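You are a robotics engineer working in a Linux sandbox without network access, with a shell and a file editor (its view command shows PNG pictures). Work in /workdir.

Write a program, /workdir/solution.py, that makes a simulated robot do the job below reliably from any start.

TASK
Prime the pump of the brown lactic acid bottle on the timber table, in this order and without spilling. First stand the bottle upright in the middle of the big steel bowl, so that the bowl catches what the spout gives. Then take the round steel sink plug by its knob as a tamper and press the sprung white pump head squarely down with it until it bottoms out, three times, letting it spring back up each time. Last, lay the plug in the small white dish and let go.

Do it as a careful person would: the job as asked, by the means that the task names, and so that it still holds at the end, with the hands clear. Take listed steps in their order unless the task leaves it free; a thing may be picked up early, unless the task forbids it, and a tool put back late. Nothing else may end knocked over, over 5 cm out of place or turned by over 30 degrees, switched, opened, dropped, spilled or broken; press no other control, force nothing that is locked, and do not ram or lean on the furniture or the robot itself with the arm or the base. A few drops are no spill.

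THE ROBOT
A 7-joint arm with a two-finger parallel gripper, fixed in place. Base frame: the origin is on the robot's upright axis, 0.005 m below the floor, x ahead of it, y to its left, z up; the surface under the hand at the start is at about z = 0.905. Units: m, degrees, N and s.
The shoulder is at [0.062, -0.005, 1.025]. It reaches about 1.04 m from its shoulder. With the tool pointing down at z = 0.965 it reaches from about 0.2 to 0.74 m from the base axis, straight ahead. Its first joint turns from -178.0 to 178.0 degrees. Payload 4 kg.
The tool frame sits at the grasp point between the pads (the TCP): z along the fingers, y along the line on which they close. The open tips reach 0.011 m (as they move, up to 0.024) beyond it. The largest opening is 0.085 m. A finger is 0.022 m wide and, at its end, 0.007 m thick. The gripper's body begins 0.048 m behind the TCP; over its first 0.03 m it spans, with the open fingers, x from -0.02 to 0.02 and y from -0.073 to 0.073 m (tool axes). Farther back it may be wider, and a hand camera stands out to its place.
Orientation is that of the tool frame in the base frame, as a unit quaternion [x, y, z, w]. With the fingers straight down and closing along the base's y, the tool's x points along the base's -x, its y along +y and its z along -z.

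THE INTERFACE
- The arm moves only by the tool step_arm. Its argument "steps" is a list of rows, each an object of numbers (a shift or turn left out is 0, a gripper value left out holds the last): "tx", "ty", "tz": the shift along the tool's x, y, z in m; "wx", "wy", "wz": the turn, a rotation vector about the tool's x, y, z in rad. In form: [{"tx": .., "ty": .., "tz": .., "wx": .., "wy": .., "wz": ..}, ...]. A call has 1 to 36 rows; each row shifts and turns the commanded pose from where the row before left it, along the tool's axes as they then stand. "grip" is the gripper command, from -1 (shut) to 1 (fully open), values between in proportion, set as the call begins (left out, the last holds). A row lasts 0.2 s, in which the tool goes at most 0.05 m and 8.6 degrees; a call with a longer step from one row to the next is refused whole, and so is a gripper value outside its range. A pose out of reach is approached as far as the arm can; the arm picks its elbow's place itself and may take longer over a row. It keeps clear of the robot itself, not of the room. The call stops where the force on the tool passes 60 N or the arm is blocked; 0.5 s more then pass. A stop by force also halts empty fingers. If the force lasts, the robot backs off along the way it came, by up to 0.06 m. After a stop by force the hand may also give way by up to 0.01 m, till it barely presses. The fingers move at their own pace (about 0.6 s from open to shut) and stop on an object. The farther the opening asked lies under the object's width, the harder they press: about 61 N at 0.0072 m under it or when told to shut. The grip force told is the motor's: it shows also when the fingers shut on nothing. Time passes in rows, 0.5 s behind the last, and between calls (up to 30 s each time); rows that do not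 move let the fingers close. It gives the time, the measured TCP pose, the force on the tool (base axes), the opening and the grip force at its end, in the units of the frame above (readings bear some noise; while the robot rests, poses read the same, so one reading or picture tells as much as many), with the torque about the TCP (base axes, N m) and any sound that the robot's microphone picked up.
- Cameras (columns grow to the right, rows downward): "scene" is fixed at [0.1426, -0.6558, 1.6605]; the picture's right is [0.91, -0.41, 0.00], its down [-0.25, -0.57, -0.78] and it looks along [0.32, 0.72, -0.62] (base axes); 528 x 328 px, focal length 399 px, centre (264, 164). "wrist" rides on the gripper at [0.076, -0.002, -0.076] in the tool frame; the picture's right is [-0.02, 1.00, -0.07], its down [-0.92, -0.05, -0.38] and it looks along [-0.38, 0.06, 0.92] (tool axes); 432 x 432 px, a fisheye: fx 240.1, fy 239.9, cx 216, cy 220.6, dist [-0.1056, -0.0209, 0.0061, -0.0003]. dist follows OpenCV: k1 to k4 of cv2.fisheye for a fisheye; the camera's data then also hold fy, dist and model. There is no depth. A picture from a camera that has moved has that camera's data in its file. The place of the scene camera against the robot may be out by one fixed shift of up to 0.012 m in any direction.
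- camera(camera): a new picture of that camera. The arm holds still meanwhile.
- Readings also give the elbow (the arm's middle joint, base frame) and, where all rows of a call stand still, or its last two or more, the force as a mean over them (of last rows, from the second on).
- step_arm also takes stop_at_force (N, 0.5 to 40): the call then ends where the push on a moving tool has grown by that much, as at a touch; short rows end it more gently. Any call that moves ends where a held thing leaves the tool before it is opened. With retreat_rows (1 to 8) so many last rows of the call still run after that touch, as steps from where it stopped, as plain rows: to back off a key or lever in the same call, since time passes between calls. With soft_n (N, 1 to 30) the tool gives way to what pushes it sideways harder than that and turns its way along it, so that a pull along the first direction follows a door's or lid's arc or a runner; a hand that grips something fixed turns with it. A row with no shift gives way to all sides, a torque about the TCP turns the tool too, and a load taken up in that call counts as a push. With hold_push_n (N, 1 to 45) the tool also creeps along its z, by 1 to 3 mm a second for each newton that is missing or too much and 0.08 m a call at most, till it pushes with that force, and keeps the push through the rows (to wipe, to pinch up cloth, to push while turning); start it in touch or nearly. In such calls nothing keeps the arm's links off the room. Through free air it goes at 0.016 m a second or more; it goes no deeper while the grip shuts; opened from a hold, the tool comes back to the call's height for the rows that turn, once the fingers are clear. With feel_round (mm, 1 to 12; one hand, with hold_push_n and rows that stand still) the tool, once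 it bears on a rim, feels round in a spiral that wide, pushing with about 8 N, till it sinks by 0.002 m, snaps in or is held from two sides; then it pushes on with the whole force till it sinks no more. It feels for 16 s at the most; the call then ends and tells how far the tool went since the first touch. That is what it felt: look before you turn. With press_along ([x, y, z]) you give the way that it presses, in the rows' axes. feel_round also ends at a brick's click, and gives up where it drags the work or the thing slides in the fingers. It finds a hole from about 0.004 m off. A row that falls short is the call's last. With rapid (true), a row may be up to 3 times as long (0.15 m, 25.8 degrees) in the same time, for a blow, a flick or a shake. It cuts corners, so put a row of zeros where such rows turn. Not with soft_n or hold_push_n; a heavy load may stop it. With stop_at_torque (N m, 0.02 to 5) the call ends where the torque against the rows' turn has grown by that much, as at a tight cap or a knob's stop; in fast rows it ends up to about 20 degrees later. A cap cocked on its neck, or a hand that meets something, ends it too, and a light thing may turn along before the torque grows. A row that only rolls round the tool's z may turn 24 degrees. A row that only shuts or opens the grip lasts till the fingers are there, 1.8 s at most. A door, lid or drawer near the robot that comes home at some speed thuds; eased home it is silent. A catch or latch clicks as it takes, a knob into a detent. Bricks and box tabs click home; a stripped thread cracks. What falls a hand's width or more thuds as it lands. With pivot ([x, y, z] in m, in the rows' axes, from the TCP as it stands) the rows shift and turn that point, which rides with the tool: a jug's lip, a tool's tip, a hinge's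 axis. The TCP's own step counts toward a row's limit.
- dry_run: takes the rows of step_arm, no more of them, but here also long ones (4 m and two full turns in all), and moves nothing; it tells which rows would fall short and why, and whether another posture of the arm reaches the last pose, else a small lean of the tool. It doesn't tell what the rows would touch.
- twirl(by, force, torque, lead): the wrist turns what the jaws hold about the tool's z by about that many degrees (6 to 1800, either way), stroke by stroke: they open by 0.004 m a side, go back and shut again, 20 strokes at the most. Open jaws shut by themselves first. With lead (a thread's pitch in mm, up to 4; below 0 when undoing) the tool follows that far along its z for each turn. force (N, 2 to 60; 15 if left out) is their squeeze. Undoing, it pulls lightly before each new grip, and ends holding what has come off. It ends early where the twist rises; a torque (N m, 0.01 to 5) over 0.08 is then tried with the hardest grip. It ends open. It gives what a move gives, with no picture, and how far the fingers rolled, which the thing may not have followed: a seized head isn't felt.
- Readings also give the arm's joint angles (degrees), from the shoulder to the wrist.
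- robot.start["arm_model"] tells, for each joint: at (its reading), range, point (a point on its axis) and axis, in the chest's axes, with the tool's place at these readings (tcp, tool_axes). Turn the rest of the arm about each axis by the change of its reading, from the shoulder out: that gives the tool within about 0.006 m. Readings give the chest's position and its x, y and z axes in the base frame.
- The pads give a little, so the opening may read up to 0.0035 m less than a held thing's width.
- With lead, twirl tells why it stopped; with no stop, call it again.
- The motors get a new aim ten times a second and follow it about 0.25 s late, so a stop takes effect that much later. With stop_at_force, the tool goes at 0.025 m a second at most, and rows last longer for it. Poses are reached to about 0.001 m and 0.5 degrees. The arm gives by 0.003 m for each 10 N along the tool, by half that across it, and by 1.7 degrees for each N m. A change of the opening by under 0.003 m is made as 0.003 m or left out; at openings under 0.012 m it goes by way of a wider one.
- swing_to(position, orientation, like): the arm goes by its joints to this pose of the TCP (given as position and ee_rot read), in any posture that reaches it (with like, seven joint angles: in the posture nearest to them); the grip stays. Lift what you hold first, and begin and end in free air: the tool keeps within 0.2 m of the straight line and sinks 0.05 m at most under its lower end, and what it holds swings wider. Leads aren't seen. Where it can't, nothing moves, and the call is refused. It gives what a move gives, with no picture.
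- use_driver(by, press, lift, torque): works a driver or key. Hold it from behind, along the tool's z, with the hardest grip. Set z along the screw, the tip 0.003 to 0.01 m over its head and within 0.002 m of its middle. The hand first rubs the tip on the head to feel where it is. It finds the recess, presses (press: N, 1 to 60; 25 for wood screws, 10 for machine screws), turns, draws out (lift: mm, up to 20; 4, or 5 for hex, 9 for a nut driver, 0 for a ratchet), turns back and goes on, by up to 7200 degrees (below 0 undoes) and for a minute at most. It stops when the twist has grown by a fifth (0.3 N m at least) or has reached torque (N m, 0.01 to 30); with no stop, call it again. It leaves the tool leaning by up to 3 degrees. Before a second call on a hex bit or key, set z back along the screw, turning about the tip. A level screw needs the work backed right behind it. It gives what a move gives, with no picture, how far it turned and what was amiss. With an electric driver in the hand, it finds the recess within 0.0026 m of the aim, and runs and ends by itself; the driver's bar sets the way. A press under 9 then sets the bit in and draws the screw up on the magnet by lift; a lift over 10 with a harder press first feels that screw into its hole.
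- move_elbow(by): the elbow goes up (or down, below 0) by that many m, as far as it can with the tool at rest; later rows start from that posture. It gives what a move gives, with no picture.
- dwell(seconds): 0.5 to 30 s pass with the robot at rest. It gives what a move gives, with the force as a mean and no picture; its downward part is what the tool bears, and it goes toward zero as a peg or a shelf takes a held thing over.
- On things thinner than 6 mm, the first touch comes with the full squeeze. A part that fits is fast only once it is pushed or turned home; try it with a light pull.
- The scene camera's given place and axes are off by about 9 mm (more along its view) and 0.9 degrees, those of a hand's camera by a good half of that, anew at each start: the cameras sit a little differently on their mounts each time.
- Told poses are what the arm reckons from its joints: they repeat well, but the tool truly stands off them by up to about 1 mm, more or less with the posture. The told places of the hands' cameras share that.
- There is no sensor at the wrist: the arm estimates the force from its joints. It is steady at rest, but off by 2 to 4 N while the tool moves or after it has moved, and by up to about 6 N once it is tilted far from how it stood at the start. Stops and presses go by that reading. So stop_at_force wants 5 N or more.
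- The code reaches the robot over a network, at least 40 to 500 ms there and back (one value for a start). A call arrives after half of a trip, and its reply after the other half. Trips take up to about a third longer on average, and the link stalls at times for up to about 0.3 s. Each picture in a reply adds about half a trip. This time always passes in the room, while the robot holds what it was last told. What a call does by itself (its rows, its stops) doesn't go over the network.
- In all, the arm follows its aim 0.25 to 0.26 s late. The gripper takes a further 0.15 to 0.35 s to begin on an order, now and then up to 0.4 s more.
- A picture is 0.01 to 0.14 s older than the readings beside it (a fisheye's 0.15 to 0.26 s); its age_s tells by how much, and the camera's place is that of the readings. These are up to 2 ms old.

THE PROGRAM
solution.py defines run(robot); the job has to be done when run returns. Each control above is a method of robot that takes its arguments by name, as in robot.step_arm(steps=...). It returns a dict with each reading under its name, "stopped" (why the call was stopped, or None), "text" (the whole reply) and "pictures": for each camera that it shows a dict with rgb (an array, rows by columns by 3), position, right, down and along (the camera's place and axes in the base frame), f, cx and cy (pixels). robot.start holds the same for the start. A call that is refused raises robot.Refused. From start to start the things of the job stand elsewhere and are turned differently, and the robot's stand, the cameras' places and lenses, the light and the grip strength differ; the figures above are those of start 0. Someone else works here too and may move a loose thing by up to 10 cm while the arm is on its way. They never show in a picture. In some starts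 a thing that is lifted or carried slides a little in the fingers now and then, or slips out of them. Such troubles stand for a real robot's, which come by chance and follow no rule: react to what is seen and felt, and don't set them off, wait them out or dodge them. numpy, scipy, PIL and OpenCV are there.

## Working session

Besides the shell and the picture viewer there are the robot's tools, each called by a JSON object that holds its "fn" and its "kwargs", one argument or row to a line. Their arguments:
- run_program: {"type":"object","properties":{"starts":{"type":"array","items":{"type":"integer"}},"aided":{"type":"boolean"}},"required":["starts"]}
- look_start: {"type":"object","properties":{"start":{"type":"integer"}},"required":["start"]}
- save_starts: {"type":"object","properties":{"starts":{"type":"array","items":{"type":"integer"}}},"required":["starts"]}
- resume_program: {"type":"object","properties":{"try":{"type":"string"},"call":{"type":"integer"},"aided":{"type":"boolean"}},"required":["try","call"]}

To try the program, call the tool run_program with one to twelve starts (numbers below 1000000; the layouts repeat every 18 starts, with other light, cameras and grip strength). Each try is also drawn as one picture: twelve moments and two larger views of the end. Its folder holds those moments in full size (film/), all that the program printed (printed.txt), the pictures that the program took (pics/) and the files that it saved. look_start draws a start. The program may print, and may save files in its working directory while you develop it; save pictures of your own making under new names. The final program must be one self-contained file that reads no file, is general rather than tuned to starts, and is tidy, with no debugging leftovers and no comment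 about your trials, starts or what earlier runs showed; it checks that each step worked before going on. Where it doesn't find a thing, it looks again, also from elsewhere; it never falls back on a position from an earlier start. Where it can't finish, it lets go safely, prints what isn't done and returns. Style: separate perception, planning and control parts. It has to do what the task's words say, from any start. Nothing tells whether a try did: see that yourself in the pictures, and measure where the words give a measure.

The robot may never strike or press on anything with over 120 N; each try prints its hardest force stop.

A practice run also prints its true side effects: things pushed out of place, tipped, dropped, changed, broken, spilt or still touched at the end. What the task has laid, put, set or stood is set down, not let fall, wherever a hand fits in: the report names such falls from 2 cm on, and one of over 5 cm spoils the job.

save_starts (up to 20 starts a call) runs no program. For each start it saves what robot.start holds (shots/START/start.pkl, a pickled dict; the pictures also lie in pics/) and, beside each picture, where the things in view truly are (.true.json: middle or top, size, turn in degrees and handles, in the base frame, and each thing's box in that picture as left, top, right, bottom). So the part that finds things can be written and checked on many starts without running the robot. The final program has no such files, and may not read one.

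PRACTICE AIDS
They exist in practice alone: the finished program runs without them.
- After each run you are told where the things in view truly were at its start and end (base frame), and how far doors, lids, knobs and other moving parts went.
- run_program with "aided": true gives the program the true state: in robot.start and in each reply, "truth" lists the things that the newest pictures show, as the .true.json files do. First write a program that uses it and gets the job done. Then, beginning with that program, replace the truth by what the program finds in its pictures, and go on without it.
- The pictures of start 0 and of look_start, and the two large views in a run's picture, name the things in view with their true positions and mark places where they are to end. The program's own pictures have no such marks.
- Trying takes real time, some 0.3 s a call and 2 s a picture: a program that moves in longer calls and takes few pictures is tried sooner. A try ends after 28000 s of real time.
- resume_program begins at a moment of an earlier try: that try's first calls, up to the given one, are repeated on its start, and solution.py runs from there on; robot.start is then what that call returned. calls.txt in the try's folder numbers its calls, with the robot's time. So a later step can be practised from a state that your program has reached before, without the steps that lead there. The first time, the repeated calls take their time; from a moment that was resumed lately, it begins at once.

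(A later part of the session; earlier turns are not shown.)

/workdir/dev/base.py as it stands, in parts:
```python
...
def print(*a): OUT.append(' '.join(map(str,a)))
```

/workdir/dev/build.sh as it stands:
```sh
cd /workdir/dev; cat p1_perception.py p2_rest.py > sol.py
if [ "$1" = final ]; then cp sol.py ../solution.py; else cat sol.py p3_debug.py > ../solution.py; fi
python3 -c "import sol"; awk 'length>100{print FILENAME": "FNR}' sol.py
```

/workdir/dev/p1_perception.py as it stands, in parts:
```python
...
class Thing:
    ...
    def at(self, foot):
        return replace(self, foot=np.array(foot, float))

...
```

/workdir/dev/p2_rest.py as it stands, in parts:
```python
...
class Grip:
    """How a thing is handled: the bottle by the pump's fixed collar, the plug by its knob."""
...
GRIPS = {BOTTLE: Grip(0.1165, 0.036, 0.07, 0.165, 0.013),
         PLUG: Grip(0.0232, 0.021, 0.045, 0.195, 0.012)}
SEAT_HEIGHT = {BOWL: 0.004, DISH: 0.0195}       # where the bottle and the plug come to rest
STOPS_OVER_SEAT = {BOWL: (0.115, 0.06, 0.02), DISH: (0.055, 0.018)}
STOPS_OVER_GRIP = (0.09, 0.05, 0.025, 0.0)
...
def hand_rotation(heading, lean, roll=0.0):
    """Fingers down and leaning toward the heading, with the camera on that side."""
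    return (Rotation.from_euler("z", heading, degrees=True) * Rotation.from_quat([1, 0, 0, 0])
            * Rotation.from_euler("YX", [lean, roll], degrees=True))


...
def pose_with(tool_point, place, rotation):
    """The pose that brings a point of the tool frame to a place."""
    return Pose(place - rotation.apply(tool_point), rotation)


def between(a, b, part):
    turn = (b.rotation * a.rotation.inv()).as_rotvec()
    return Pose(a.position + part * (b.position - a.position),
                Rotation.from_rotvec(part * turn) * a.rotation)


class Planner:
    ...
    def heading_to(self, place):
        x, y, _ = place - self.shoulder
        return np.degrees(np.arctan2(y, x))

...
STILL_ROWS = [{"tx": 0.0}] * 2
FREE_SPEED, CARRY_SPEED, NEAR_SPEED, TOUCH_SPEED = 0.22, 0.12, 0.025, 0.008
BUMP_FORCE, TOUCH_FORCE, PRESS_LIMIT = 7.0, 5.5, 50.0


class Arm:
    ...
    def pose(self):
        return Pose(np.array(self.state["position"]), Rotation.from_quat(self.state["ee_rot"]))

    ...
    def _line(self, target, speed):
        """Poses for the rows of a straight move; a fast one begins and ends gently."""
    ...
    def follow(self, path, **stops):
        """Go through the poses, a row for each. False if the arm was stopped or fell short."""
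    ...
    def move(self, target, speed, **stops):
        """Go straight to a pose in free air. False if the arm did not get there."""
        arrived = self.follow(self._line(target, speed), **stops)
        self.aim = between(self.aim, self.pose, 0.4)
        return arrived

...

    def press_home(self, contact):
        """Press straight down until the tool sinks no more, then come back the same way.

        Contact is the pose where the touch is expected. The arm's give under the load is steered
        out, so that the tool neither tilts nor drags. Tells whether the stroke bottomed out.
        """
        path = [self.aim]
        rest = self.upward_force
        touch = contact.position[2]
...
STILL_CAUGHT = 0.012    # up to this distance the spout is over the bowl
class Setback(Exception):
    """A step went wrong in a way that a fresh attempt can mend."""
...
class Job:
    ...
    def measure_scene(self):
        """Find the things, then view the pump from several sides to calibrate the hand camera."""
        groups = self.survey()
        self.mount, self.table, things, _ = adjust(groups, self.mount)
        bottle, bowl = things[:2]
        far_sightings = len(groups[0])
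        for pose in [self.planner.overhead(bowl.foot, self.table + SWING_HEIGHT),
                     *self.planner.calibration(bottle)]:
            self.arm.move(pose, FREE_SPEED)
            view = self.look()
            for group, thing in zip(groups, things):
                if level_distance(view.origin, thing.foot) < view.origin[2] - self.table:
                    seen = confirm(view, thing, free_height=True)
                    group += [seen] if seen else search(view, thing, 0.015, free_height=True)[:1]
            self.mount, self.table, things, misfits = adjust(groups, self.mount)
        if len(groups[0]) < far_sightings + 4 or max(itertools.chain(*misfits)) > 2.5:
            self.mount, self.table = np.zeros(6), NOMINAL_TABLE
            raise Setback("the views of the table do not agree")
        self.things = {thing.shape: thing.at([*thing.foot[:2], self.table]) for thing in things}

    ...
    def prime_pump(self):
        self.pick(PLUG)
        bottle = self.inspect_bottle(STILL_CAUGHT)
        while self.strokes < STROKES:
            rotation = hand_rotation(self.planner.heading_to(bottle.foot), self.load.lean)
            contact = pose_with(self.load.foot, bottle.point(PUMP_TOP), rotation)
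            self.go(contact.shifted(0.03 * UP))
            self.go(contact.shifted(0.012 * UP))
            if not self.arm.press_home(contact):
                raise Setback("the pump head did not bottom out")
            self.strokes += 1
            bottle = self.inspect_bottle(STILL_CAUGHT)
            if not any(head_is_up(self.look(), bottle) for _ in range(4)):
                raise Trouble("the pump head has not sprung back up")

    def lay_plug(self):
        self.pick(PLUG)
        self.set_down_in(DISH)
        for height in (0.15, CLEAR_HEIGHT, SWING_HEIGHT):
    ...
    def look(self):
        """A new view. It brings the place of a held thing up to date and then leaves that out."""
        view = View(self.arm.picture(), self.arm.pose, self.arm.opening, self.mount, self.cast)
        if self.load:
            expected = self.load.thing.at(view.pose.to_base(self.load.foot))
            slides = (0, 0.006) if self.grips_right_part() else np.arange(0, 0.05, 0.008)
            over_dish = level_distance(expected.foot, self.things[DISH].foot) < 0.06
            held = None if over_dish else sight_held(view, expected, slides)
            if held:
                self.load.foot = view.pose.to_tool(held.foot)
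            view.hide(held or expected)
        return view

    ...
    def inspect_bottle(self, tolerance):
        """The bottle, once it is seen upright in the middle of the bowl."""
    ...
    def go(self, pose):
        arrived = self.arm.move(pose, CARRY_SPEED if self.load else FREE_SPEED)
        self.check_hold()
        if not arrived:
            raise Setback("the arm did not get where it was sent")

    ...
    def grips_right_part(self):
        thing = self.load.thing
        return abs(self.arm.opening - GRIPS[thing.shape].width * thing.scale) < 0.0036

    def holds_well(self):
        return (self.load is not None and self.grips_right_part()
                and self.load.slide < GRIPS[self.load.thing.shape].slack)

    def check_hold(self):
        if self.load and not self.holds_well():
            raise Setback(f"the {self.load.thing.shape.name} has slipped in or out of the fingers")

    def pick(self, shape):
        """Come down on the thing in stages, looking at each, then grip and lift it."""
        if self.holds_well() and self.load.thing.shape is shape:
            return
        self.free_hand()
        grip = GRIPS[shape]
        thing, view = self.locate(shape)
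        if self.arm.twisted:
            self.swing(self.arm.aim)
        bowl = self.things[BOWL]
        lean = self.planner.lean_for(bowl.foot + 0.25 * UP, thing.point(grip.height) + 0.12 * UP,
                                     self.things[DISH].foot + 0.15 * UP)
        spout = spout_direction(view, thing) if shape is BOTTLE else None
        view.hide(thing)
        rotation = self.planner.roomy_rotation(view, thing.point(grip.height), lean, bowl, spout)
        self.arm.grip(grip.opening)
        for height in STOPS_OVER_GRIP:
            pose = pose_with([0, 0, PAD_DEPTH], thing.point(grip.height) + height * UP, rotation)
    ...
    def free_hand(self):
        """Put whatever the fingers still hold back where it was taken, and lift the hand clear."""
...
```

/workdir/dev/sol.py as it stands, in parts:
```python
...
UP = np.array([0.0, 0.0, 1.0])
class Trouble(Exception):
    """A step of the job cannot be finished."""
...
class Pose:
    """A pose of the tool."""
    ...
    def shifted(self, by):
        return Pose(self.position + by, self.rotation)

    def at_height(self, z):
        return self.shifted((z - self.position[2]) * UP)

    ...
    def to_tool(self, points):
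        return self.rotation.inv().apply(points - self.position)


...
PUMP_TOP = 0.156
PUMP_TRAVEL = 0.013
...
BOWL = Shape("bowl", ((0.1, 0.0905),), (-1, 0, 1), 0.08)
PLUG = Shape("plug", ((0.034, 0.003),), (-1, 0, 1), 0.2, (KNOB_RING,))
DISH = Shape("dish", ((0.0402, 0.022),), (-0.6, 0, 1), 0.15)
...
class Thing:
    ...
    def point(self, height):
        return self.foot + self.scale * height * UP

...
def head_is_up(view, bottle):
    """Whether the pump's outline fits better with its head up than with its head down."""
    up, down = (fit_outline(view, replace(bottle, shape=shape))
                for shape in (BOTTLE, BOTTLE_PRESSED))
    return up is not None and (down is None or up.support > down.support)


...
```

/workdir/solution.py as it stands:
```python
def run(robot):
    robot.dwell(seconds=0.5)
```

```bash
cd /workdir/dev && python3 - <<'EOF'
p=open('p2_rest.py').read()
def rep(a,b,s=None):
    global p
    assert p.count(a)==1,(p.count(a),a)
    p=p.replace(a,b)
i=p.index('    def press_home'); j=p.index('# ----',i)
p=p[:i]+'''    def _deeper(self, contact, force, depth):
        """Poses for the next part of a press, with the arm's sideways give and tilt steered out.

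        An arm that has given far counts as blocked when a call ends, so from there on one last
        push brings the full force.
        """
        if self.pose.position[2] - self.aim.position[2] > MOST_GIVE:
            return self._line(between(self.pose, self.aim, FULL_FORCE / max(force, 25)), PRESS_SPEED)
        error = (contact.position - self.pose.position) * [1, 1, 0]
        tilt = (contact.rotation * self.pose.rotation.inv()).as_rotvec()
        step = 0.003 if depth > 0.6 * PUMP_TRAVEL or force > 25 else 0.005
        return [Pose(self.aim.position + 0.6 * error - step * UP,
                     Rotation.from_rotvec(0.8 * tilt) * self.aim.rotation)]

    def press_home(self, contact):
        """Press straight down until the tool sinks no more, then come back the same way.

        Contact is the pose where the touch is expected. Gives the height at which the tool
        bottomed out, or None if it did not.
        """
        path = [self.aim]
        rest = self.upward_force
        z = touch = contact.position[2]
        readings = []
        force = 0.0
        free, stalled = True, False
        while free and not stalled and touch - z < PUMP_TRAVEL + 0.018 and len(readings) < 40:
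            part = self._deeper(contact, force, touch - z)
            path += part
            free = self.follow(part)
            force = self.upward_force - rest
            z = self.pose.position[2] if free else z
            if force > 4:
                touch = max(touch, z + 0.002)
            stalled = force > STIFFEST_PUMP or touch - z > 0.6 * PUMP_TRAVEL and any(
                force - earlier > 7 and height - z < 0.0006 for height, earlier in readings)
            readings.append((z, force))
        if free:
            self.follow(path[-2::-1])
        else:
            self.move(path[0], NEAR_SPEED)
        return z if stalled and touch - z > 0.6 * PUMP_TRAVEL else None


'''+p[j:]
rep('''FREE_SPEED, CARRY_SPEED, NEAR_SPEED, TOUCH_SPEED = 0.22, 0.12, 0.025, 0.008
BUMP_FORCE, TOUCH_FORCE, PRESS_LIMIT = 7.0, 5.5, 50.0
''','''FREE_SPEED, CARRY_SPEED, NEAR_SPEED, PRESS_SPEED, TOUCH_SPEED = 0.22, 0.12, 0.025, 0.015, 0.008
BUMP_FORCE, TOUCH_FORCE = 7.0, 5.5
STIFFEST_PUMP = 45.0    # no pump takes more force than this to bottom out
FULL_FORCE = 52.0
MOST_GIVE = 0.030       # how far the tool may stay over its aim before a further small step
''')
rep('''            rotation = hand_rotation(self.planner.heading_to(bottle.foot), self.load.lean)
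            contact = pose_with(self.load.foot, bottle.point(PUMP_TOP), rotation)
            self.go(contact.shifted(0.03 * UP))
            self.go(contact.shifted(0.012 * UP))
            if not self.arm.press_home(contact):
                raise Setback("the pump head did not bottom out")
            self.strokes += 1
            bottle = self.inspect_bottle(STILL_CAUGHT)
            if not any(head_is_up(self.look(), bottle) for _ in range(4)):
                raise Trouble("the pump head has not sprung back up")

    def lay_plug(self):
        self.pick(PLUG)
''','''            self.check_slide()
            self.stroke(bottle)
            bottle = self.inspect_bottle(STILL_CAUGHT)
            if not any(head_is_up(self.look(), bottle) for _ in range(4)):
                raise Trouble("the pump head has not sprung back up")

    def stroke(self, bottle):
        """Press the pump home once. Where it bottoms out also tells how low the plug hangs."""
        rotation = hand_rotation(self.planner.heading_to(bottle.foot), self.load.lean)
        contact = pose_with(self.load.foot, bottle.point(PUMP_TOP), rotation)
        self.go(contact.shifted(0.03 * UP))
        self.go(contact.shifted(0.012 * UP))
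        bottom = self.arm.press_home(contact)
        if bottom is None:
            raise Setback("the pump head did not bottom out")
        self.strokes += 1
        self.load.foot = contact.at_height(bottom + PUMP_TRAVEL).to_tool(bottle.point(PUMP_TOP))

    def lay_plug(self):
        if not self.holds(PLUG):
            self.pick(PLUG)
''')
rep('''    def holds_well(self):
        return (self.load is not None and self.grips_right_part()
                and self.load.slide < GRIPS[self.load.thing.shape].slack)

    def check_hold(self):
        if self.load and not self.holds_well():
            raise Setback(f"the {self.load.thing.shape.name} has slipped in or out of the fingers")
''','''    def holds(self, shape):
        return self.load is not None and self.load.thing.shape is shape and self.grips_right_part()

    def check_hold(self):
        if self.load and not self.grips_right_part():
            raise Setback(f"the {self.load.thing.shape.name} has slipped from the grip")

    def check_slide(self):
        if self.load.slide > GRIPS[self.load.thing.shape].slack:
            raise Setback(f"the {self.load.thing.shape.name} has slid down in the fingers")
''')
rep('''        if self.holds_well() and self.load.thing.shape is shape:
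            return
        self.free_hand()
        grip = GRIPS[shape]
''','''        grip = GRIPS[shape]
        if self.holds(shape) and self.load.slide <= grip.slack:
            return
        self.free_hand()
''')
rep('''        self.look()
        self.check_hold()

    def set_down_in''','''        self.look()
        self.check_slide()

    def set_down_in''')
rep('PLUG: Grip(0.0232, 0.021, 0.045, 0.195, 0.012)','PLUG: Grip(0.0232, 0.021, 0.045, 0.195, 0.009)')
rep('{BOWL: (0.115, 0.06, 0.02), DISH: (0.055, 0.018)}','{BOWL: (0.115, 0.06, 0.025), DISH: (0.055, 0.025)}')
rep('slides = (0, 0.006) if self.grips_right_part() else np.arange(0, 0.05, 0.008)','slides = np.arange(0, 0.015 if self.grips_right_part() else 0.05, 0.006)')
open('p2_rest.py','w').write(p)
EOF
cd .. && sh dev/build.sh; python3 - <<'EOF'
for i,l in enumerate(open('/workdir/dev/sol.py'),1):
    if len(l.rstrip('\n'))>100: print(i,l.rstrip())
EOF
```

```text
sol.py: 275
sol.py: 317
sol.py: 324
sol.py: 686
sol.py: 1031
sol.py: 1084
275     """Whether the thing shows white or steel as it should, with its brown body or its shiny knob."""
317         inner, outer = (np.roll(tint, np.round(-direction * part * radius / cell).astype(int), (0, 1))
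324     return [thing.at(thing.foot + shift) for shift in shifts[peaks][np.argsort(-score[peaks])[:most]]]
686             return self._line(between(self.pose, self.aim, FULL_FORCE / max(force, 25)), PRESS_SPEED)
1031             return pose_with(self.load.foot, vessel.point(SEAT_HEIGHT[shape]) + height * UP, rotation)
1084         print("Done: the bottle stands in the bowl, its pump is primed and the plug is in the dish.")
```

```bash
cd /workdir/dev && python3 - <<'EOF'
p=open('p2_rest.py').read()
def rep(a,b):
    global p
    assert p.count(a)==1,(p.count(a),a)
    p=p.replace(a,b)
rep('''            return self._line(between(self.pose, self.aim, FULL_FORCE / max(force, 25)), PRESS_SPEED)
''','''            firm = between(self.pose, self.aim, FULL_FORCE / max(force, FULL_FORCE / 2))
            return self._line(firm, PRESS_SPEED)
''')
rep('''            stalled = force > STIFFEST_PUMP or touch - z > 0.6 * PUMP_TRAVEL and any(
                force - earlier > 7 and height - z < 0.0006 for height, earlier in readings)
''','''            stalled = any(force - less > 7 and height - z < 0.0006 for height, less in readings)
            bottomed = touch - z > 0.6 * PUMP_TRAVEL and (stalled or force > STIFFEST_PUMP)
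''')
rep('''        free, stalled = True, False
        while free and not stalled and touch - z < PUMP_TRAVEL + 0.018 and len(readings) < 40:
''','''        free, bottomed = True, False
        while free and not bottomed and force <= STIFFEST_PUMP and touch - z < PUMP_TRAVEL + 0.018:
''')
rep('''        return z if stalled and touch - z > 0.6 * PUMP_TRAVEL else None''','''        return z if bottomed else None''')
rep('FULL_FORCE = 52.0','FULL_FORCE = 53.0')
rep('MOST_GIVE = 0.030 ','MOST_GIVE = 0.029 ')
rep('''            return pose_with(self.load.foot, vessel.point(SEAT_HEIGHT[shape]) + height * UP, rotation)
''','''            place = vessel.point(SEAT_HEIGHT[shape]) + height * UP
            return pose_with(self.load.foot, place, rotation)
''')
rep('"Done: the bottle stands in the bowl, its pump is primed and the plug is in the dish."','"Done: the bottle is in the bowl, its pump is primed and the plug is in the dish."')
open('p2_rest.py','w').write(p)
p=open('p1_perception.py').read()
rep('with its brown body or its shiny knob."""','with its brown body or shiny knob."""')
rep('''        inner, outer = (np.roll(tint, np.round(-direction * part * radius / cell).astype(int), (0, 1))
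''','''        to_rim = direction * radius / cell
        inner, outer = (np.roll(tint, np.round(-part * to_rim).astype(int), (0, 1))
''')
rep('''    return [thing.at(thing.foot + shift) for shift in shifts[peaks][np.argsort(-score[peaks])[:most]]]
''','''    best = np.argsort(-score[peaks])[:most]
    return [thing.at(thing.foot + shift) for shift in shifts[peaks][best]]
''')
open('p1_perception.py','w').write(p)
EOF
cd .. && sh dev/build.sh
```

```text
(no output)
```

{"fn": "run_program", "kwargs": {
  "starts": [55,62,51,63,64,65,66,67,68,69,70,73]
}}

```text
start 55: the program ran to its end; ended at 328 s after 170 calls; force stops 0; side effects: none; picture: runs/014_start55/film.png
truly, at the start (base frame, m): lactic acid bottle middle [0.543, -0.171, 0.955], turned -89.0 degrees; kitchen bowl top [0.734, 0.012, 0.9], turned -180.0 degrees; plug middle [0.401, 0.202, 0.909], turned -66.0 degrees; acid pump middle [0.528, -0.172, 1.041], slid to -0.0 (shut 0.0, open 0.013); weighing dish middle [0.434, 0.481, 0.908], turned 71.0 degrees; acid pump collar middle [0.543, -0.171, 0.962], turned -89.0 degrees
truly, at the end (base frame, m): lactic acid bottle middle [0.738, 0.012, 0.959], turned -78.0 degrees; plug middle [0.434, 0.482, 0.928], turned -53.0 degrees; acid pump middle [0.724, 0.009, 1.045], slid to -0.0 (shut 0.0, open 0.013); weighing dish middle [0.434, 0.482, 0.908], turned 71.0 degrees; acid pump collar middle [0.738, 0.012, 0.966], turned -78.0 degrees; mixing bowl middle [0.735, 0.013, 0.941], turned -180.0 degrees; beer goblet middle [0.823, -0.237, 0.97], turned -170.0 degrees; coaster middle [0.823, -0.237, 0.897], turned -177.0 degrees; calibration key middle [0.686, 0.335, 0.921], slid to -0.0 (shut 0.0, open 0.002);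 pH meter middle [0.671, 0.326, 0.908], turned -148.0 degrees
truly, parts that move: acid pump slides from 0 (shut) to 13 (open) mm: -0 at the start, -0 to 13 on the way, -0 at the end; calibration key slides from 0 (shut) to 2 (open) mm: -0 at the start, -0 to -0 on the way, -0 at the end; pH meter switch slides from 0 (shut) to 8 (open) mm: 0 at the start, 0 to 0 on the way, 0 at the end; kitchen scale tare button slides from 0 (shut) to 2 (open) mm: -0 at the start, -0 to -0 on the way, -0 at the end
Done: the bottle is in the bowl, its pump is primed and the plug is in the dish.

start 62: the program ran to its end; ended at 248 s after 159 calls; force stops 0; side effects: none; picture: runs/014_start62/film.png
truly, at the start (base frame, m): lactic acid bottle middle [0.429, -0.216, 0.958], turned -98.0 degrees; kitchen bowl top [0.641, -0.073, 0.902], turned -16.0 degrees; plug middle [0.584, 0.148, 0.912], turned 2.0 degrees; acid pump middle [0.415, -0.215, 1.043], slid to -0.0 (shut 0.0, open 0.013); weighing dish middle [0.471, 0.527, 0.91], turned 55.0 degrees; acid pump collar middle [0.429, -0.216, 0.964], turned -98.0 degrees; mixing bowl middle [0.641, -0.073, 0.944], turned -16.0 degrees
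truly, at the end (base frame, m): lactic acid bottle middle [0.642, -0.073, 0.962], turned -98.0 degrees; plug middle [0.472, 0.528, 0.93], turned -4.0 degrees; acid pump middle [0.627, -0.071, 1.047], slid to -0.0 (shut 0.0, open 0.013); weighing dish middle [0.472, 0.528, 0.91], turned 56.0 degrees; acid pump collar middle [0.642, -0.073, 0.968], turned -98.0 degrees; mixing bowl middle [0.641, -0.073, 0.944], turned -16.0 degrees; beer goblet middle [0.706, -0.304, 0.973], turned -145.0 degrees; coaster middle [0.706, -0.304, 0.899], turned -152.0 degrees; calibration key middle [0.692, 0.239, 0.924], slid to -0.0 (shut 0.0, open 0.002); pH meter middle [0.675, 0.237, 0.91], turned -171.0 degrees; beer goblet middle [0.61, -0.438, 0.973], turned -174.0 degrees
truly, parts that move: acid pump slides from 0 (shut) to 13 (open) mm: -0 at the start, -0 to 13 on the way, -0 at the end; calibration key slides from 0 (shut) to 2 (open) mm: -0 at the start, -0 to -0 on the way, -0 at the end; pH meter switch slides from 0 (shut) to 8 (open) mm: 0 at the start, 0 to 0 on the way, 0 at the end; kitchen scale tare button slides from 0 (shut) to 2 (open) mm: -0 at the start, -0 to -0 on the way, -0 at the end
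Done: the bottle is in the bowl, its pump is primed and the plug is in the dish.

start 51: the program ran to its end; ended at 274 s after 171 calls; force stops 0; side effects: acid pump was pressed out of turn; picture: runs/014_start51/film.png
truly, at the start (base frame, m): lactic acid bottle middle [0.496, -0.178, 0.952], turned -86.0 degrees; kitchen bowl top [0.597, 0.033, 0.896], turned 103.0 degrees; plug middle [0.631, 0.229, 0.906], turned 170.0 degrees; acid pump middle [0.481, -0.179, 1.037], slid to -0.0 (shut 0.0, open 0.013); weighing dish middle [0.38, 0.421, 0.904], turned 128.0 degrees; acid pump collar middle [0.496, -0.178, 0.958], turned -86.0 degrees; mixing bowl middle [0.597, 0.033, 0.938], turned 103.0 degrees
truly, at the end (base frame, m): lactic acid bottle middle [0.599, 0.032, 0.956], turned -76.0 degrees; plug middle [0.381, 0.422, 0.925], turned -134.0 degrees; acid pump middle [0.585, 0.029, 1.041], slid to -0.0 (shut 0.0, open 0.013); weighing dish middle [0.381, 0.422, 0.904], turned 128.0 degrees; acid pump collar middle [0.599, 0.032, 0.962], turned -76.0 degrees; mixing bowl middle [0.598, 0.033, 0.938], turned 103.0 degrees; calibration key middle [0.626, 0.341, 0.918], slid to -0.0 (shut 0.0, open 0.002); pH meter middle [0.609, 0.343, 0.904], turned 173.0 degrees
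truly, parts that move: acid pump slides from 0 (shut) to 13 (open) mm: -0 at the start, -0 to 13 on the way, -0 at the end; calibration key slides from 0 (shut) to 2 (open) mm: -0 at the start, -0 to -0 on the way, -0 at the end; pH meter switch slides from 0 (shut) to 8 (open) mm: 0 at the start, 0 to 0 on the way, 0 at the end
Done: the bottle is in the bowl, its pump is primed and the plug is in the dish.

start 63: the program ran to its end; ended at 262 s after 175 calls; force stops 0; side effects: none; picture: runs/014_start63/film.png
truly, at the start (base frame, m): lactic acid bottle middle [0.496, -0.125, 0.953], turned -91.0 degrees; kitchen bowl top [0.447, 0.101, 0.898], turned 52.0 degrees; plug middle [0.642, 0.284, 0.907], turned -51.0 degrees; acid pump middle [0.481, -0.125, 1.039], slid to -0.0 (shut 0.0, open 0.013); weighing dish middle [0.37, 0.388, 0.905], turned -161.0 degrees; acid pump collar middle [0.496, -0.125, 0.96], turned -91.0 degrees; mixing bowl middle [0.447, 0.101, 0.939], turned 52.0 degrees; beer goblet middle [0.577, -0.327, 0.968], turned 136.0 degrees; coaster middle [0.577, -0.327, 0.894], turned -134.0 degrees
truly, at the end (base frame, m): lactic acid bottle middle [0.448, 0.101, 0.957], turned -83.0 degrees; plug middle [0.372, 0.388, 0.927], turned -20.0 degrees; acid pump middle [0.434, 0.1, 1.043], slid to -0.0 (shut 0.0, open 0.013); weighing dish middle [0.372, 0.388, 0.905], turned -162.0 degrees; acid pump collar middle [0.448, 0.101, 0.964], turned -83.0 degrees; mixing bowl middle [0.447, 0.101, 0.939], turned 52.0 degrees
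truly, parts that move: acid pump slides from 0 (shut) to 13 (open) mm: -0 at the start, -0 to 13 on the way, -0 at the end; calibration key slides from 0 (shut) to 2 (open) mm: -0 at the start, -0 to -0 on the way, -0 at the end; pH meter switch slides from 0 (shut) to 8 (open) mm: 0 at the start, 0 to 0 on the way, 0 at the end
Trying again: the bottle has slipped from the grip.
Done: the bottle is in the bowl, its pump is primed and the plug is in the dish.

start 64: the program ran to its end; ended at 280 s after 153 calls; force stops 0; side effects: none; picture: runs/014_start64/film.png
truly, at the start (base frame, m): lactic acid bottle middle [0.459, -0.24, 0.953], turned -95.0 degrees; kitchen bowl top [0.415, -0.049, 0.898], turned 177.0 degrees; plug middle [0.395, 0.139, 0.907], turned 166.0 degrees; acid pump middle [0.445, -0.239, 1.039], slid to -0.0 (shut 0.0, open 0.013); weighing dish middle [0.464, 0.444, 0.905], turned -92.0 degrees; mixing bowl middle [0.415, -0.049, 0.939], turned 177.0 degrees; acid pump collar middle [0.459, -0.24, 0.96], turned -95.0 degrees
truly, at the end (base frame, m): lactic acid bottle middle [0.416, -0.05, 0.957], turned -84.0 degrees; plug middle [0.465, 0.445, 0.925], turned -155.0 degrees; acid pump middle [0.401, -0.051, 1.043], slid to -0.0 (shut 0.0, open 0.013); weighing dish middle [0.465, 0.445, 0.905], turned -94.0 degrees; acid pump collar middle [0.416, -0.05, 0.964], turned -84.0 degrees; mixing bowl middle [0.415, -0.049, 0.939], turned 177.0 degrees
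truly, parts that move: acid pump slides from 0 (shut) to 13 (open) mm: -0 at the start, -0 to 13 on the way, -0 at the end; calibration key slides from 0 (shut) to 2 (open) mm: -0 at the start, -0 to -0 on the way, -0 at the end; pH meter switch slides from 0 (shut) to 8 (open) mm: 0 at the start, 0 to 0 on the way, 0 at the end; kitchen scale tare button slides from 0 (shut) to 2 (open) mm: -0 at the start, -0 to -0 on the way, -0 at the end
Done: the bottle is in the bowl, its pump is primed and the plug is in the dish.

start 65: the program ran to its end; ended at 245 s after 174 calls; force stops 0; side effects: none; picture: runs/014_start65/film.png
truly, at the start (base frame, m): lactic acid bottle middle [0.524, -0.265, 0.961], turned -97.0 degrees; kitchen bowl top [0.661, -0.074, 0.905], turned 46.0 degrees; plug middle [0.402, 0.236, 0.915], turned -87.0 degrees; acid pump middle [0.51, -0.263, 1.046], slid to -0.0 (shut 0.0, open 0.013); weighing dish middle [0.54, 0.36, 0.913], turned -100.0 degrees; acid pump collar middle [0.524, -0.265, 0.967], turned -97.0 degrees; mixing bowl middle [0.661, -0.074, 0.947], turned 46.0 degrees
truly, at the end (base frame, m): lactic acid bottle middle [0.661, -0.074, 0.965], turned -97.0 degrees; plug middle [0.541, 0.36, 0.935], turned -58.0 degrees; acid pump middle [0.646, -0.072, 1.05], slid to -0.0 (shut 0.0, open 0.013); weighing dish middle [0.541, 0.36, 0.913], turned -99.0 degrees; acid pump collar middle [0.661, -0.074, 0.971], turned -97.0 degrees; mixing bowl middle [0.661, -0.074, 0.947], turned 46.0 degrees; calibration key middle [0.707, 0.21, 0.927], slid to -0.0 (shut 0.0, open 0.002); pH meter middle [0.69, 0.202, 0.913], turned -156.0 degrees; pH meter switch middle [0.731, 0.225, 0.928],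 slid to 0.0 (shut 0.0, open 0.008)
truly, parts that move: acid pump slides from 0 (shut) to 13 (open) mm: -0 at the start, -0 to 13 on the way, -0 at the end; calibration key slides from 0 (shut) to 2 (open) mm: -0 at the start, -0 to -0 on the way, -0 at the end; pH meter switch slides from 0 (shut) to 8 (open) mm: 0 at the start, 0 to 0 on the way, 0 at the end; kitchen scale tare button slides from 0 (shut) to 2 (open) mm: -0 at the start, -0 to -0 on the way, -0 at the end
Trying again: the plug does not show where it was.
Done: the bottle is in the bowl, its pump is primed and the plug is in the dish.

start 66: the program ran to its end; ended at 239 s after 156 calls; force stops 0; side effects: none; picture: runs/014_start66/film.png
truly, at the start (base frame, m): lactic acid bottle middle [0.484, -0.212, 0.964], turned -95.0 degrees; kitchen bowl top [0.641, 0.016, 0.909], turned -18.0 degrees; plug middle [0.353, 0.254, 0.918], turned 155.0 degrees; acid pump middle [0.469, -0.21, 1.05], slid to -0.0 (shut 0.0, open 0.013); weighing dish middle [0.425, 0.538, 0.917], turned -94.0 degrees; acid pump collar middle [0.484, -0.212, 0.971], turned -95.0 degrees; beer goblet middle [0.573, -0.37, 0.979], turned 141.0 degrees; coaster middle [0.573, -0.37, 0.906], turned -129.0 degrees
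truly, at the end (base frame, m): lactic acid bottle middle [0.642, 0.016, 0.968], turned -85.0 degrees; plug middle [0.426, 0.537, 0.938], turned 124.0 degrees; acid pump middle [0.627, 0.015, 1.054], slid to -0.0 (shut 0.0, open 0.013); weighing dish middle [0.425, 0.537, 0.917], turned -93.0 degrees; acid pump collar middle [0.642, 0.016, 0.975], turned -85.0 degrees; mixing bowl middle [0.641, 0.016, 0.95], turned -18.0 degrees; calibration key middle [0.622, 0.3, 0.93], slid to -0.0 (shut 0.0, open 0.002); pH meter middle [0.606, 0.309, 0.917], turned 149.0 degrees; beer goblet middle [0.573, -0.37, 0.979], turned 141.0 degrees
truly, parts that move: acid pump slides from 0 (shut) to 13 (open) mm: -0 at the start, -0 to 13 on the way, -0 at the end; calibration key slides from 0 (shut) to 2 (open) mm: -0 at the start, -0 to -0 on the way, -0 at the end; pH meter switch slides from 0 (shut) to 8 (open) mm: 0 at the start, 0 to 0 on the way, 0 at the end; kitchen scale tare button slides from 0 (shut) to 2 (open) mm: -0 at the start, -0 to -0 on the way, -0 at the end
Done: the bottle is in the bowl, its pump is primed and the plug is in the dish.

start 67: the program ran to its end; ended at 292 s after 200 calls; force stops 0; side effects: none; picture: runs/014_start67/film.png
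truly, at the start (base frame, m): lactic acid bottle middle [0.408, -0.24, 0.958], turned -93.0 degrees; kitchen bowl top [0.414, -0.035, 0.903], turned 13.0 degrees; plug middle [0.336, 0.173, 0.912], turned 130.0 degrees; acid pump middle [0.393, -0.239, 1.044], slid to -0.0 (shut 0.0, open 0.013); weighing dish middle [0.425, 0.347, 0.911], turned 163.0 degrees; mixing bowl middle [0.414, -0.035, 0.944], turned 13.0 degrees; rinse beaker middle [0.602, 0.431, 0.947], turned -169.0 degrees; pH meter middle [0.653, 0.304, 0.911], turned 153.0 degrees
truly, at the end (base frame, m): lactic acid bottle middle [0.415, -0.035, 0.962], turned -94.0 degrees; plug middle [0.363, 0.079, 0.912], turned 132.0 degrees; acid pump middle [0.4, -0.034, 1.048], slid to -0.0 (shut 0.0, open 0.013); weighing dish middle [0.425, 0.347, 0.911], turned 163.0 degrees; acid pump collar middle [0.415, -0.035, 0.969], turned -94.0 degrees; mixing bowl middle [0.414, -0.035, 0.944], turned 11.0 degrees; calibration key middle [0.669, 0.296, 0.924], slid to -0.0 (shut 0.0, open 0.002); pH meter middle [0.653, 0.304, 0.911], turned 153.0 degrees; pH meter switch middle [0.696, 0.287, 0.925], slid to 0.0 (shut 0.0, open 0.008)
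truly, parts that move: acid pump slides from 0 (shut) to 13 (open) mm: -0 at the start, -0 to -0 on the way, -0 at the end; calibration key slides from 0 (shut) to 2 (open) mm: -0 at the start, -0 to -0 on the way, -0 at the end; pH meter switch slides from 0 (shut) to 8 (open) mm: 0 at the start, 0 to 0 on the way, 0 at the end
Trying again: the plug does not show where it was.
Trying again: the hand met something on its way down.
Trying again: the hand met something on its way down.
Trying again: the hand met something on its way down.
Trying again: the hand met something on its way down.
Trying again: the hand met something on its way down.
Trying again: the hand met something on its way down.
Trying again: the hand met something on its way down.
Trying again: the hand met something on its way down.
Trying again: the hand met something on its way down.
Stopped: the hand met something on its way down. Not done: 3 of the 3 pump strokes, laying the plug in the dish.

start 68: the program ran to its end; ended at 318 s after 172 calls; force stops 0; side effects: none; picture: runs/014_start68/film.png
truly, at the start (base frame, m): lactic acid bottle middle [0.433, -0.252, 0.954], turned -86.0 degrees; kitchen bowl top [0.679, -0.047, 0.898], turned 8.0 degrees; plug middle [0.403, 0.265, 0.908], turned -122.0 degrees; acid pump middle [0.418, -0.253, 1.04], slid to -0.0 (shut 0.0, open 0.013); weighing dish middle [0.294, 0.279, 0.906], turned -160.0 degrees; acid pump collar middle [0.433, -0.252, 0.96], turned -86.0 degrees; mixing bowl middle [0.679, -0.047, 0.94], turned 8.0 degrees
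truly, at the end (base frame, m): lactic acid bottle middle [0.678, -0.046, 0.958], turned -76.0 degrees; plug middle [0.295, 0.279, 0.928], turned -83.0 degrees; acid pump middle [0.664, -0.049, 1.044], slid to -0.0 (shut 0.0, open 0.013); weighing dish middle [0.295, 0.279, 0.906], turned -161.0 degrees; acid pump collar middle [0.678, -0.046, 0.964], turned -76.0 degrees; mixing bowl middle [0.681, -0.047, 0.94], turned 8.0 degrees; calibration key middle [0.597, 0.224, 0.92], slid to -0.0 (shut 0.0, open 0.002); pH meter middle [0.583, 0.236, 0.906], turned 139.0 degrees; beer goblet middle [0.724, -0.401, 0.969], turned -175.0 degrees; beer goblet middle [0.585, -0.43, 0.969], turned 150.0 degrees
truly, parts that move: acid pump slides from 0 (shut) to 13 (open) mm: -0 at the start, -0 to 13 on the way, -0 at the end; calibration key slides from 0 (shut) to 2 (open) mm: -0 at the start, -0 to -0 on the way, -0 at the end; pH meter switch slides from 0 (shut) to 8 (open) mm: 0 at the start, 0 to 0 on the way, 0 at the end
Done: the bottle is in the bowl, its pump is primed and the plug is in the dish.

start 69: the program ran to its end; ended at 279 s after 176 calls; force stops 0; side effects: none; picture: runs/014_start69/film.png
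truly, at the start (base frame, m): lactic acid bottle middle [0.496, -0.178, 0.952], turned -86.0 degrees; kitchen bowl top [0.597, 0.033, 0.896], turned 103.0 degrees; plug middle [0.631, 0.229, 0.906], turned 170.0 degrees; acid pump middle [0.481, -0.179, 1.037], slid to -0.0 (shut 0.0, open 0.013); weighing dish middle [0.38, 0.421, 0.904], turned 128.0 degrees; mixing bowl middle [0.597, 0.033, 0.938], turned 103.0 degrees; acid pump collar middle [0.496, -0.178, 0.958], turned -86.0 degrees
truly, at the end (base frame, m): lactic acid bottle middle [0.596, 0.032, 0.956], turned -86.0 degrees; plug middle [0.381, 0.422, 0.925], turned -135.0 degrees; acid pump middle [0.581, 0.031, 1.041], slid to -0.0 (shut 0.0, open 0.013); weighing dish middle [0.381, 0.422, 0.904], turned 129.0 degrees; acid pump collar middle [0.596, 0.032, 0.962], turned -86.0 degrees; mixing bowl middle [0.597, 0.033, 0.938], turned 103.0 degrees; calibration key middle [0.626, 0.341, 0.918], slid to -0.0 (shut 0.0, open 0.002); pH meter middle [0.609, 0.343, 0.904], turned 173.0 degrees
truly, parts that move: acid pump slides from 0 (shut) to 13 (open) mm: -0 at the start, -0 to 13 on the way, -0 at the end; calibration key slides from 0 (shut) to 2 (open) mm: -0 at the start, -0 to -0 on the way, -0 at the end; pH meter switch slides from 0 (shut) to 8 (open) mm: 0 at the start, 0 to 0 on the way, 0 at the end
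Trying again: the plug does not show where it was.
Done: the bottle is in the bowl, its pump is primed and the plug is in the dish.

start 70: the program ran to its end; ended at 244 s after 170 calls; force stops 0; side effects: none; picture: runs/014_start70/film.png
truly, at the start (base frame, m): lactic acid bottle middle [0.472, -0.293, 0.96], turned -102.0 degrees; kitchen bowl top [0.666, -0.129, 0.905], turned -179.0 degrees; plug middle [0.399, 0.174, 0.914], turned -128.0 degrees; acid pump middle [0.458, -0.29, 1.046], slid to -0.0 (shut 0.0, open 0.013); weighing dish middle [0.544, 0.195, 0.913], turned -30.0 degrees; rinse beaker middle [0.705, 0.362, 0.949], turned -156.0 degrees
truly, at the end (base frame, m): lactic acid bottle middle [0.673, -0.131, 0.964], turned -92.0 degrees; plug middle [0.545, 0.196, 0.932], turned -152.0 degrees; acid pump middle [0.658, -0.13, 1.05], slid to -0.0 (shut 0.0, open 0.013); weighing dish middle [0.544, 0.196, 0.913], turned -32.0 degrees; acid pump collar middle [0.673, -0.131, 0.971], turned -92.0 degrees; mixing bowl middle [0.672, -0.13, 0.946], turned -179.0 degrees; calibration key middle [0.731, 0.144, 0.926], slid to -0.0 (shut 0.0, open 0.002); beer goblet middle [0.715, -0.439, 0.975], turned 178.0 degrees; pH meter middle [0.716, 0.135, 0.913], turned -150.0 degrees; beer goblet middle [0.599, -0.479, 0.975], turned -178.0 degrees; coaster middle [0.715, -0.439, 0.902], turned 171.0 degrees
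truly, parts that move: acid pump slides from 0 (shut) to 13 (open) mm: -0 at the start, -0 to 13 on the way, -0 at the end; calibration key slides from 0 (shut) to 2 (open) mm: -0 at the start, -0 to -0 on the way, -0 at the end; pH meter switch slides from 0 (shut) to 8 (open) mm: 0 at the start, 0 to 0 on the way, 0 at the end
Done: the bottle is in the bowl, its pump is primed and the plug is in the dish.

start 73: the program ran to its end; ended at 262 s after 171 calls; force stops 0; side effects: none; picture: runs/014_start73/film.png
truly, at the start (base frame, m): lactic acid bottle middle [0.543, -0.171, 0.955], turned -89.0 degrees; kitchen bowl top [0.734, 0.012, 0.9], turned -180.0 degrees; plug middle [0.401, 0.202, 0.909], turned -66.0 degrees; acid pump middle [0.528, -0.172, 1.041], slid to -0.0 (shut 0.0, open 0.013); weighing dish middle [0.434, 0.481, 0.908], turned 71.0 degrees
truly, at the end (base frame, m): lactic acid bottle middle [0.736, 0.012, 0.959], turned -78.0 degrees; plug middle [0.434, 0.483, 0.927], turned -47.0 degrees; acid pump middle [0.722, 0.009, 1.045], slid to -0.0 (shut 0.0, open 0.013); weighing dish middle [0.434, 0.483, 0.908], turned 73.0 degrees; acid pump collar middle [0.736, 0.012, 0.966], turned -78.0 degrees; mixing bowl middle [0.734, 0.013, 0.941], turned -180.0 degrees; beer goblet middle [0.823, -0.237, 0.97], turned -170.0 degrees; coaster middle [0.823, -0.237, 0.897], turned -177.0 degrees; calibration key middle [0.686, 0.335, 0.921], slid to -0.0 (shut 0.0, open 0.002); pH meter middle [0.671, 0.326, 0.908], turned -148.0 degrees; pH meter switch middle [0.707, 0.354, 0.922], slid to 0.0 (shut 0.0, open 0.008)
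truly, parts that move: acid pump slides from 0 (shut) to 13 (open) mm: -0 at the start, -0 to 13 on the way, -0 at the end; calibration key slides from 0 (shut) to 2 (open) mm: -0 at the start, -0 to -0 on the way, -0 at the end; pH meter switch slides from 0 (shut) to 8 (open) mm: 0 at the start, 0 to 0 on the way, 0 at the end; kitchen scale tare button slides from 0 (shut) to 2 (open) mm: -0 at the start, -0 to -0 on the way, -0 at the end
Done: the bottle is in the bowl, its pump is primed and the plug is in the dish.
```

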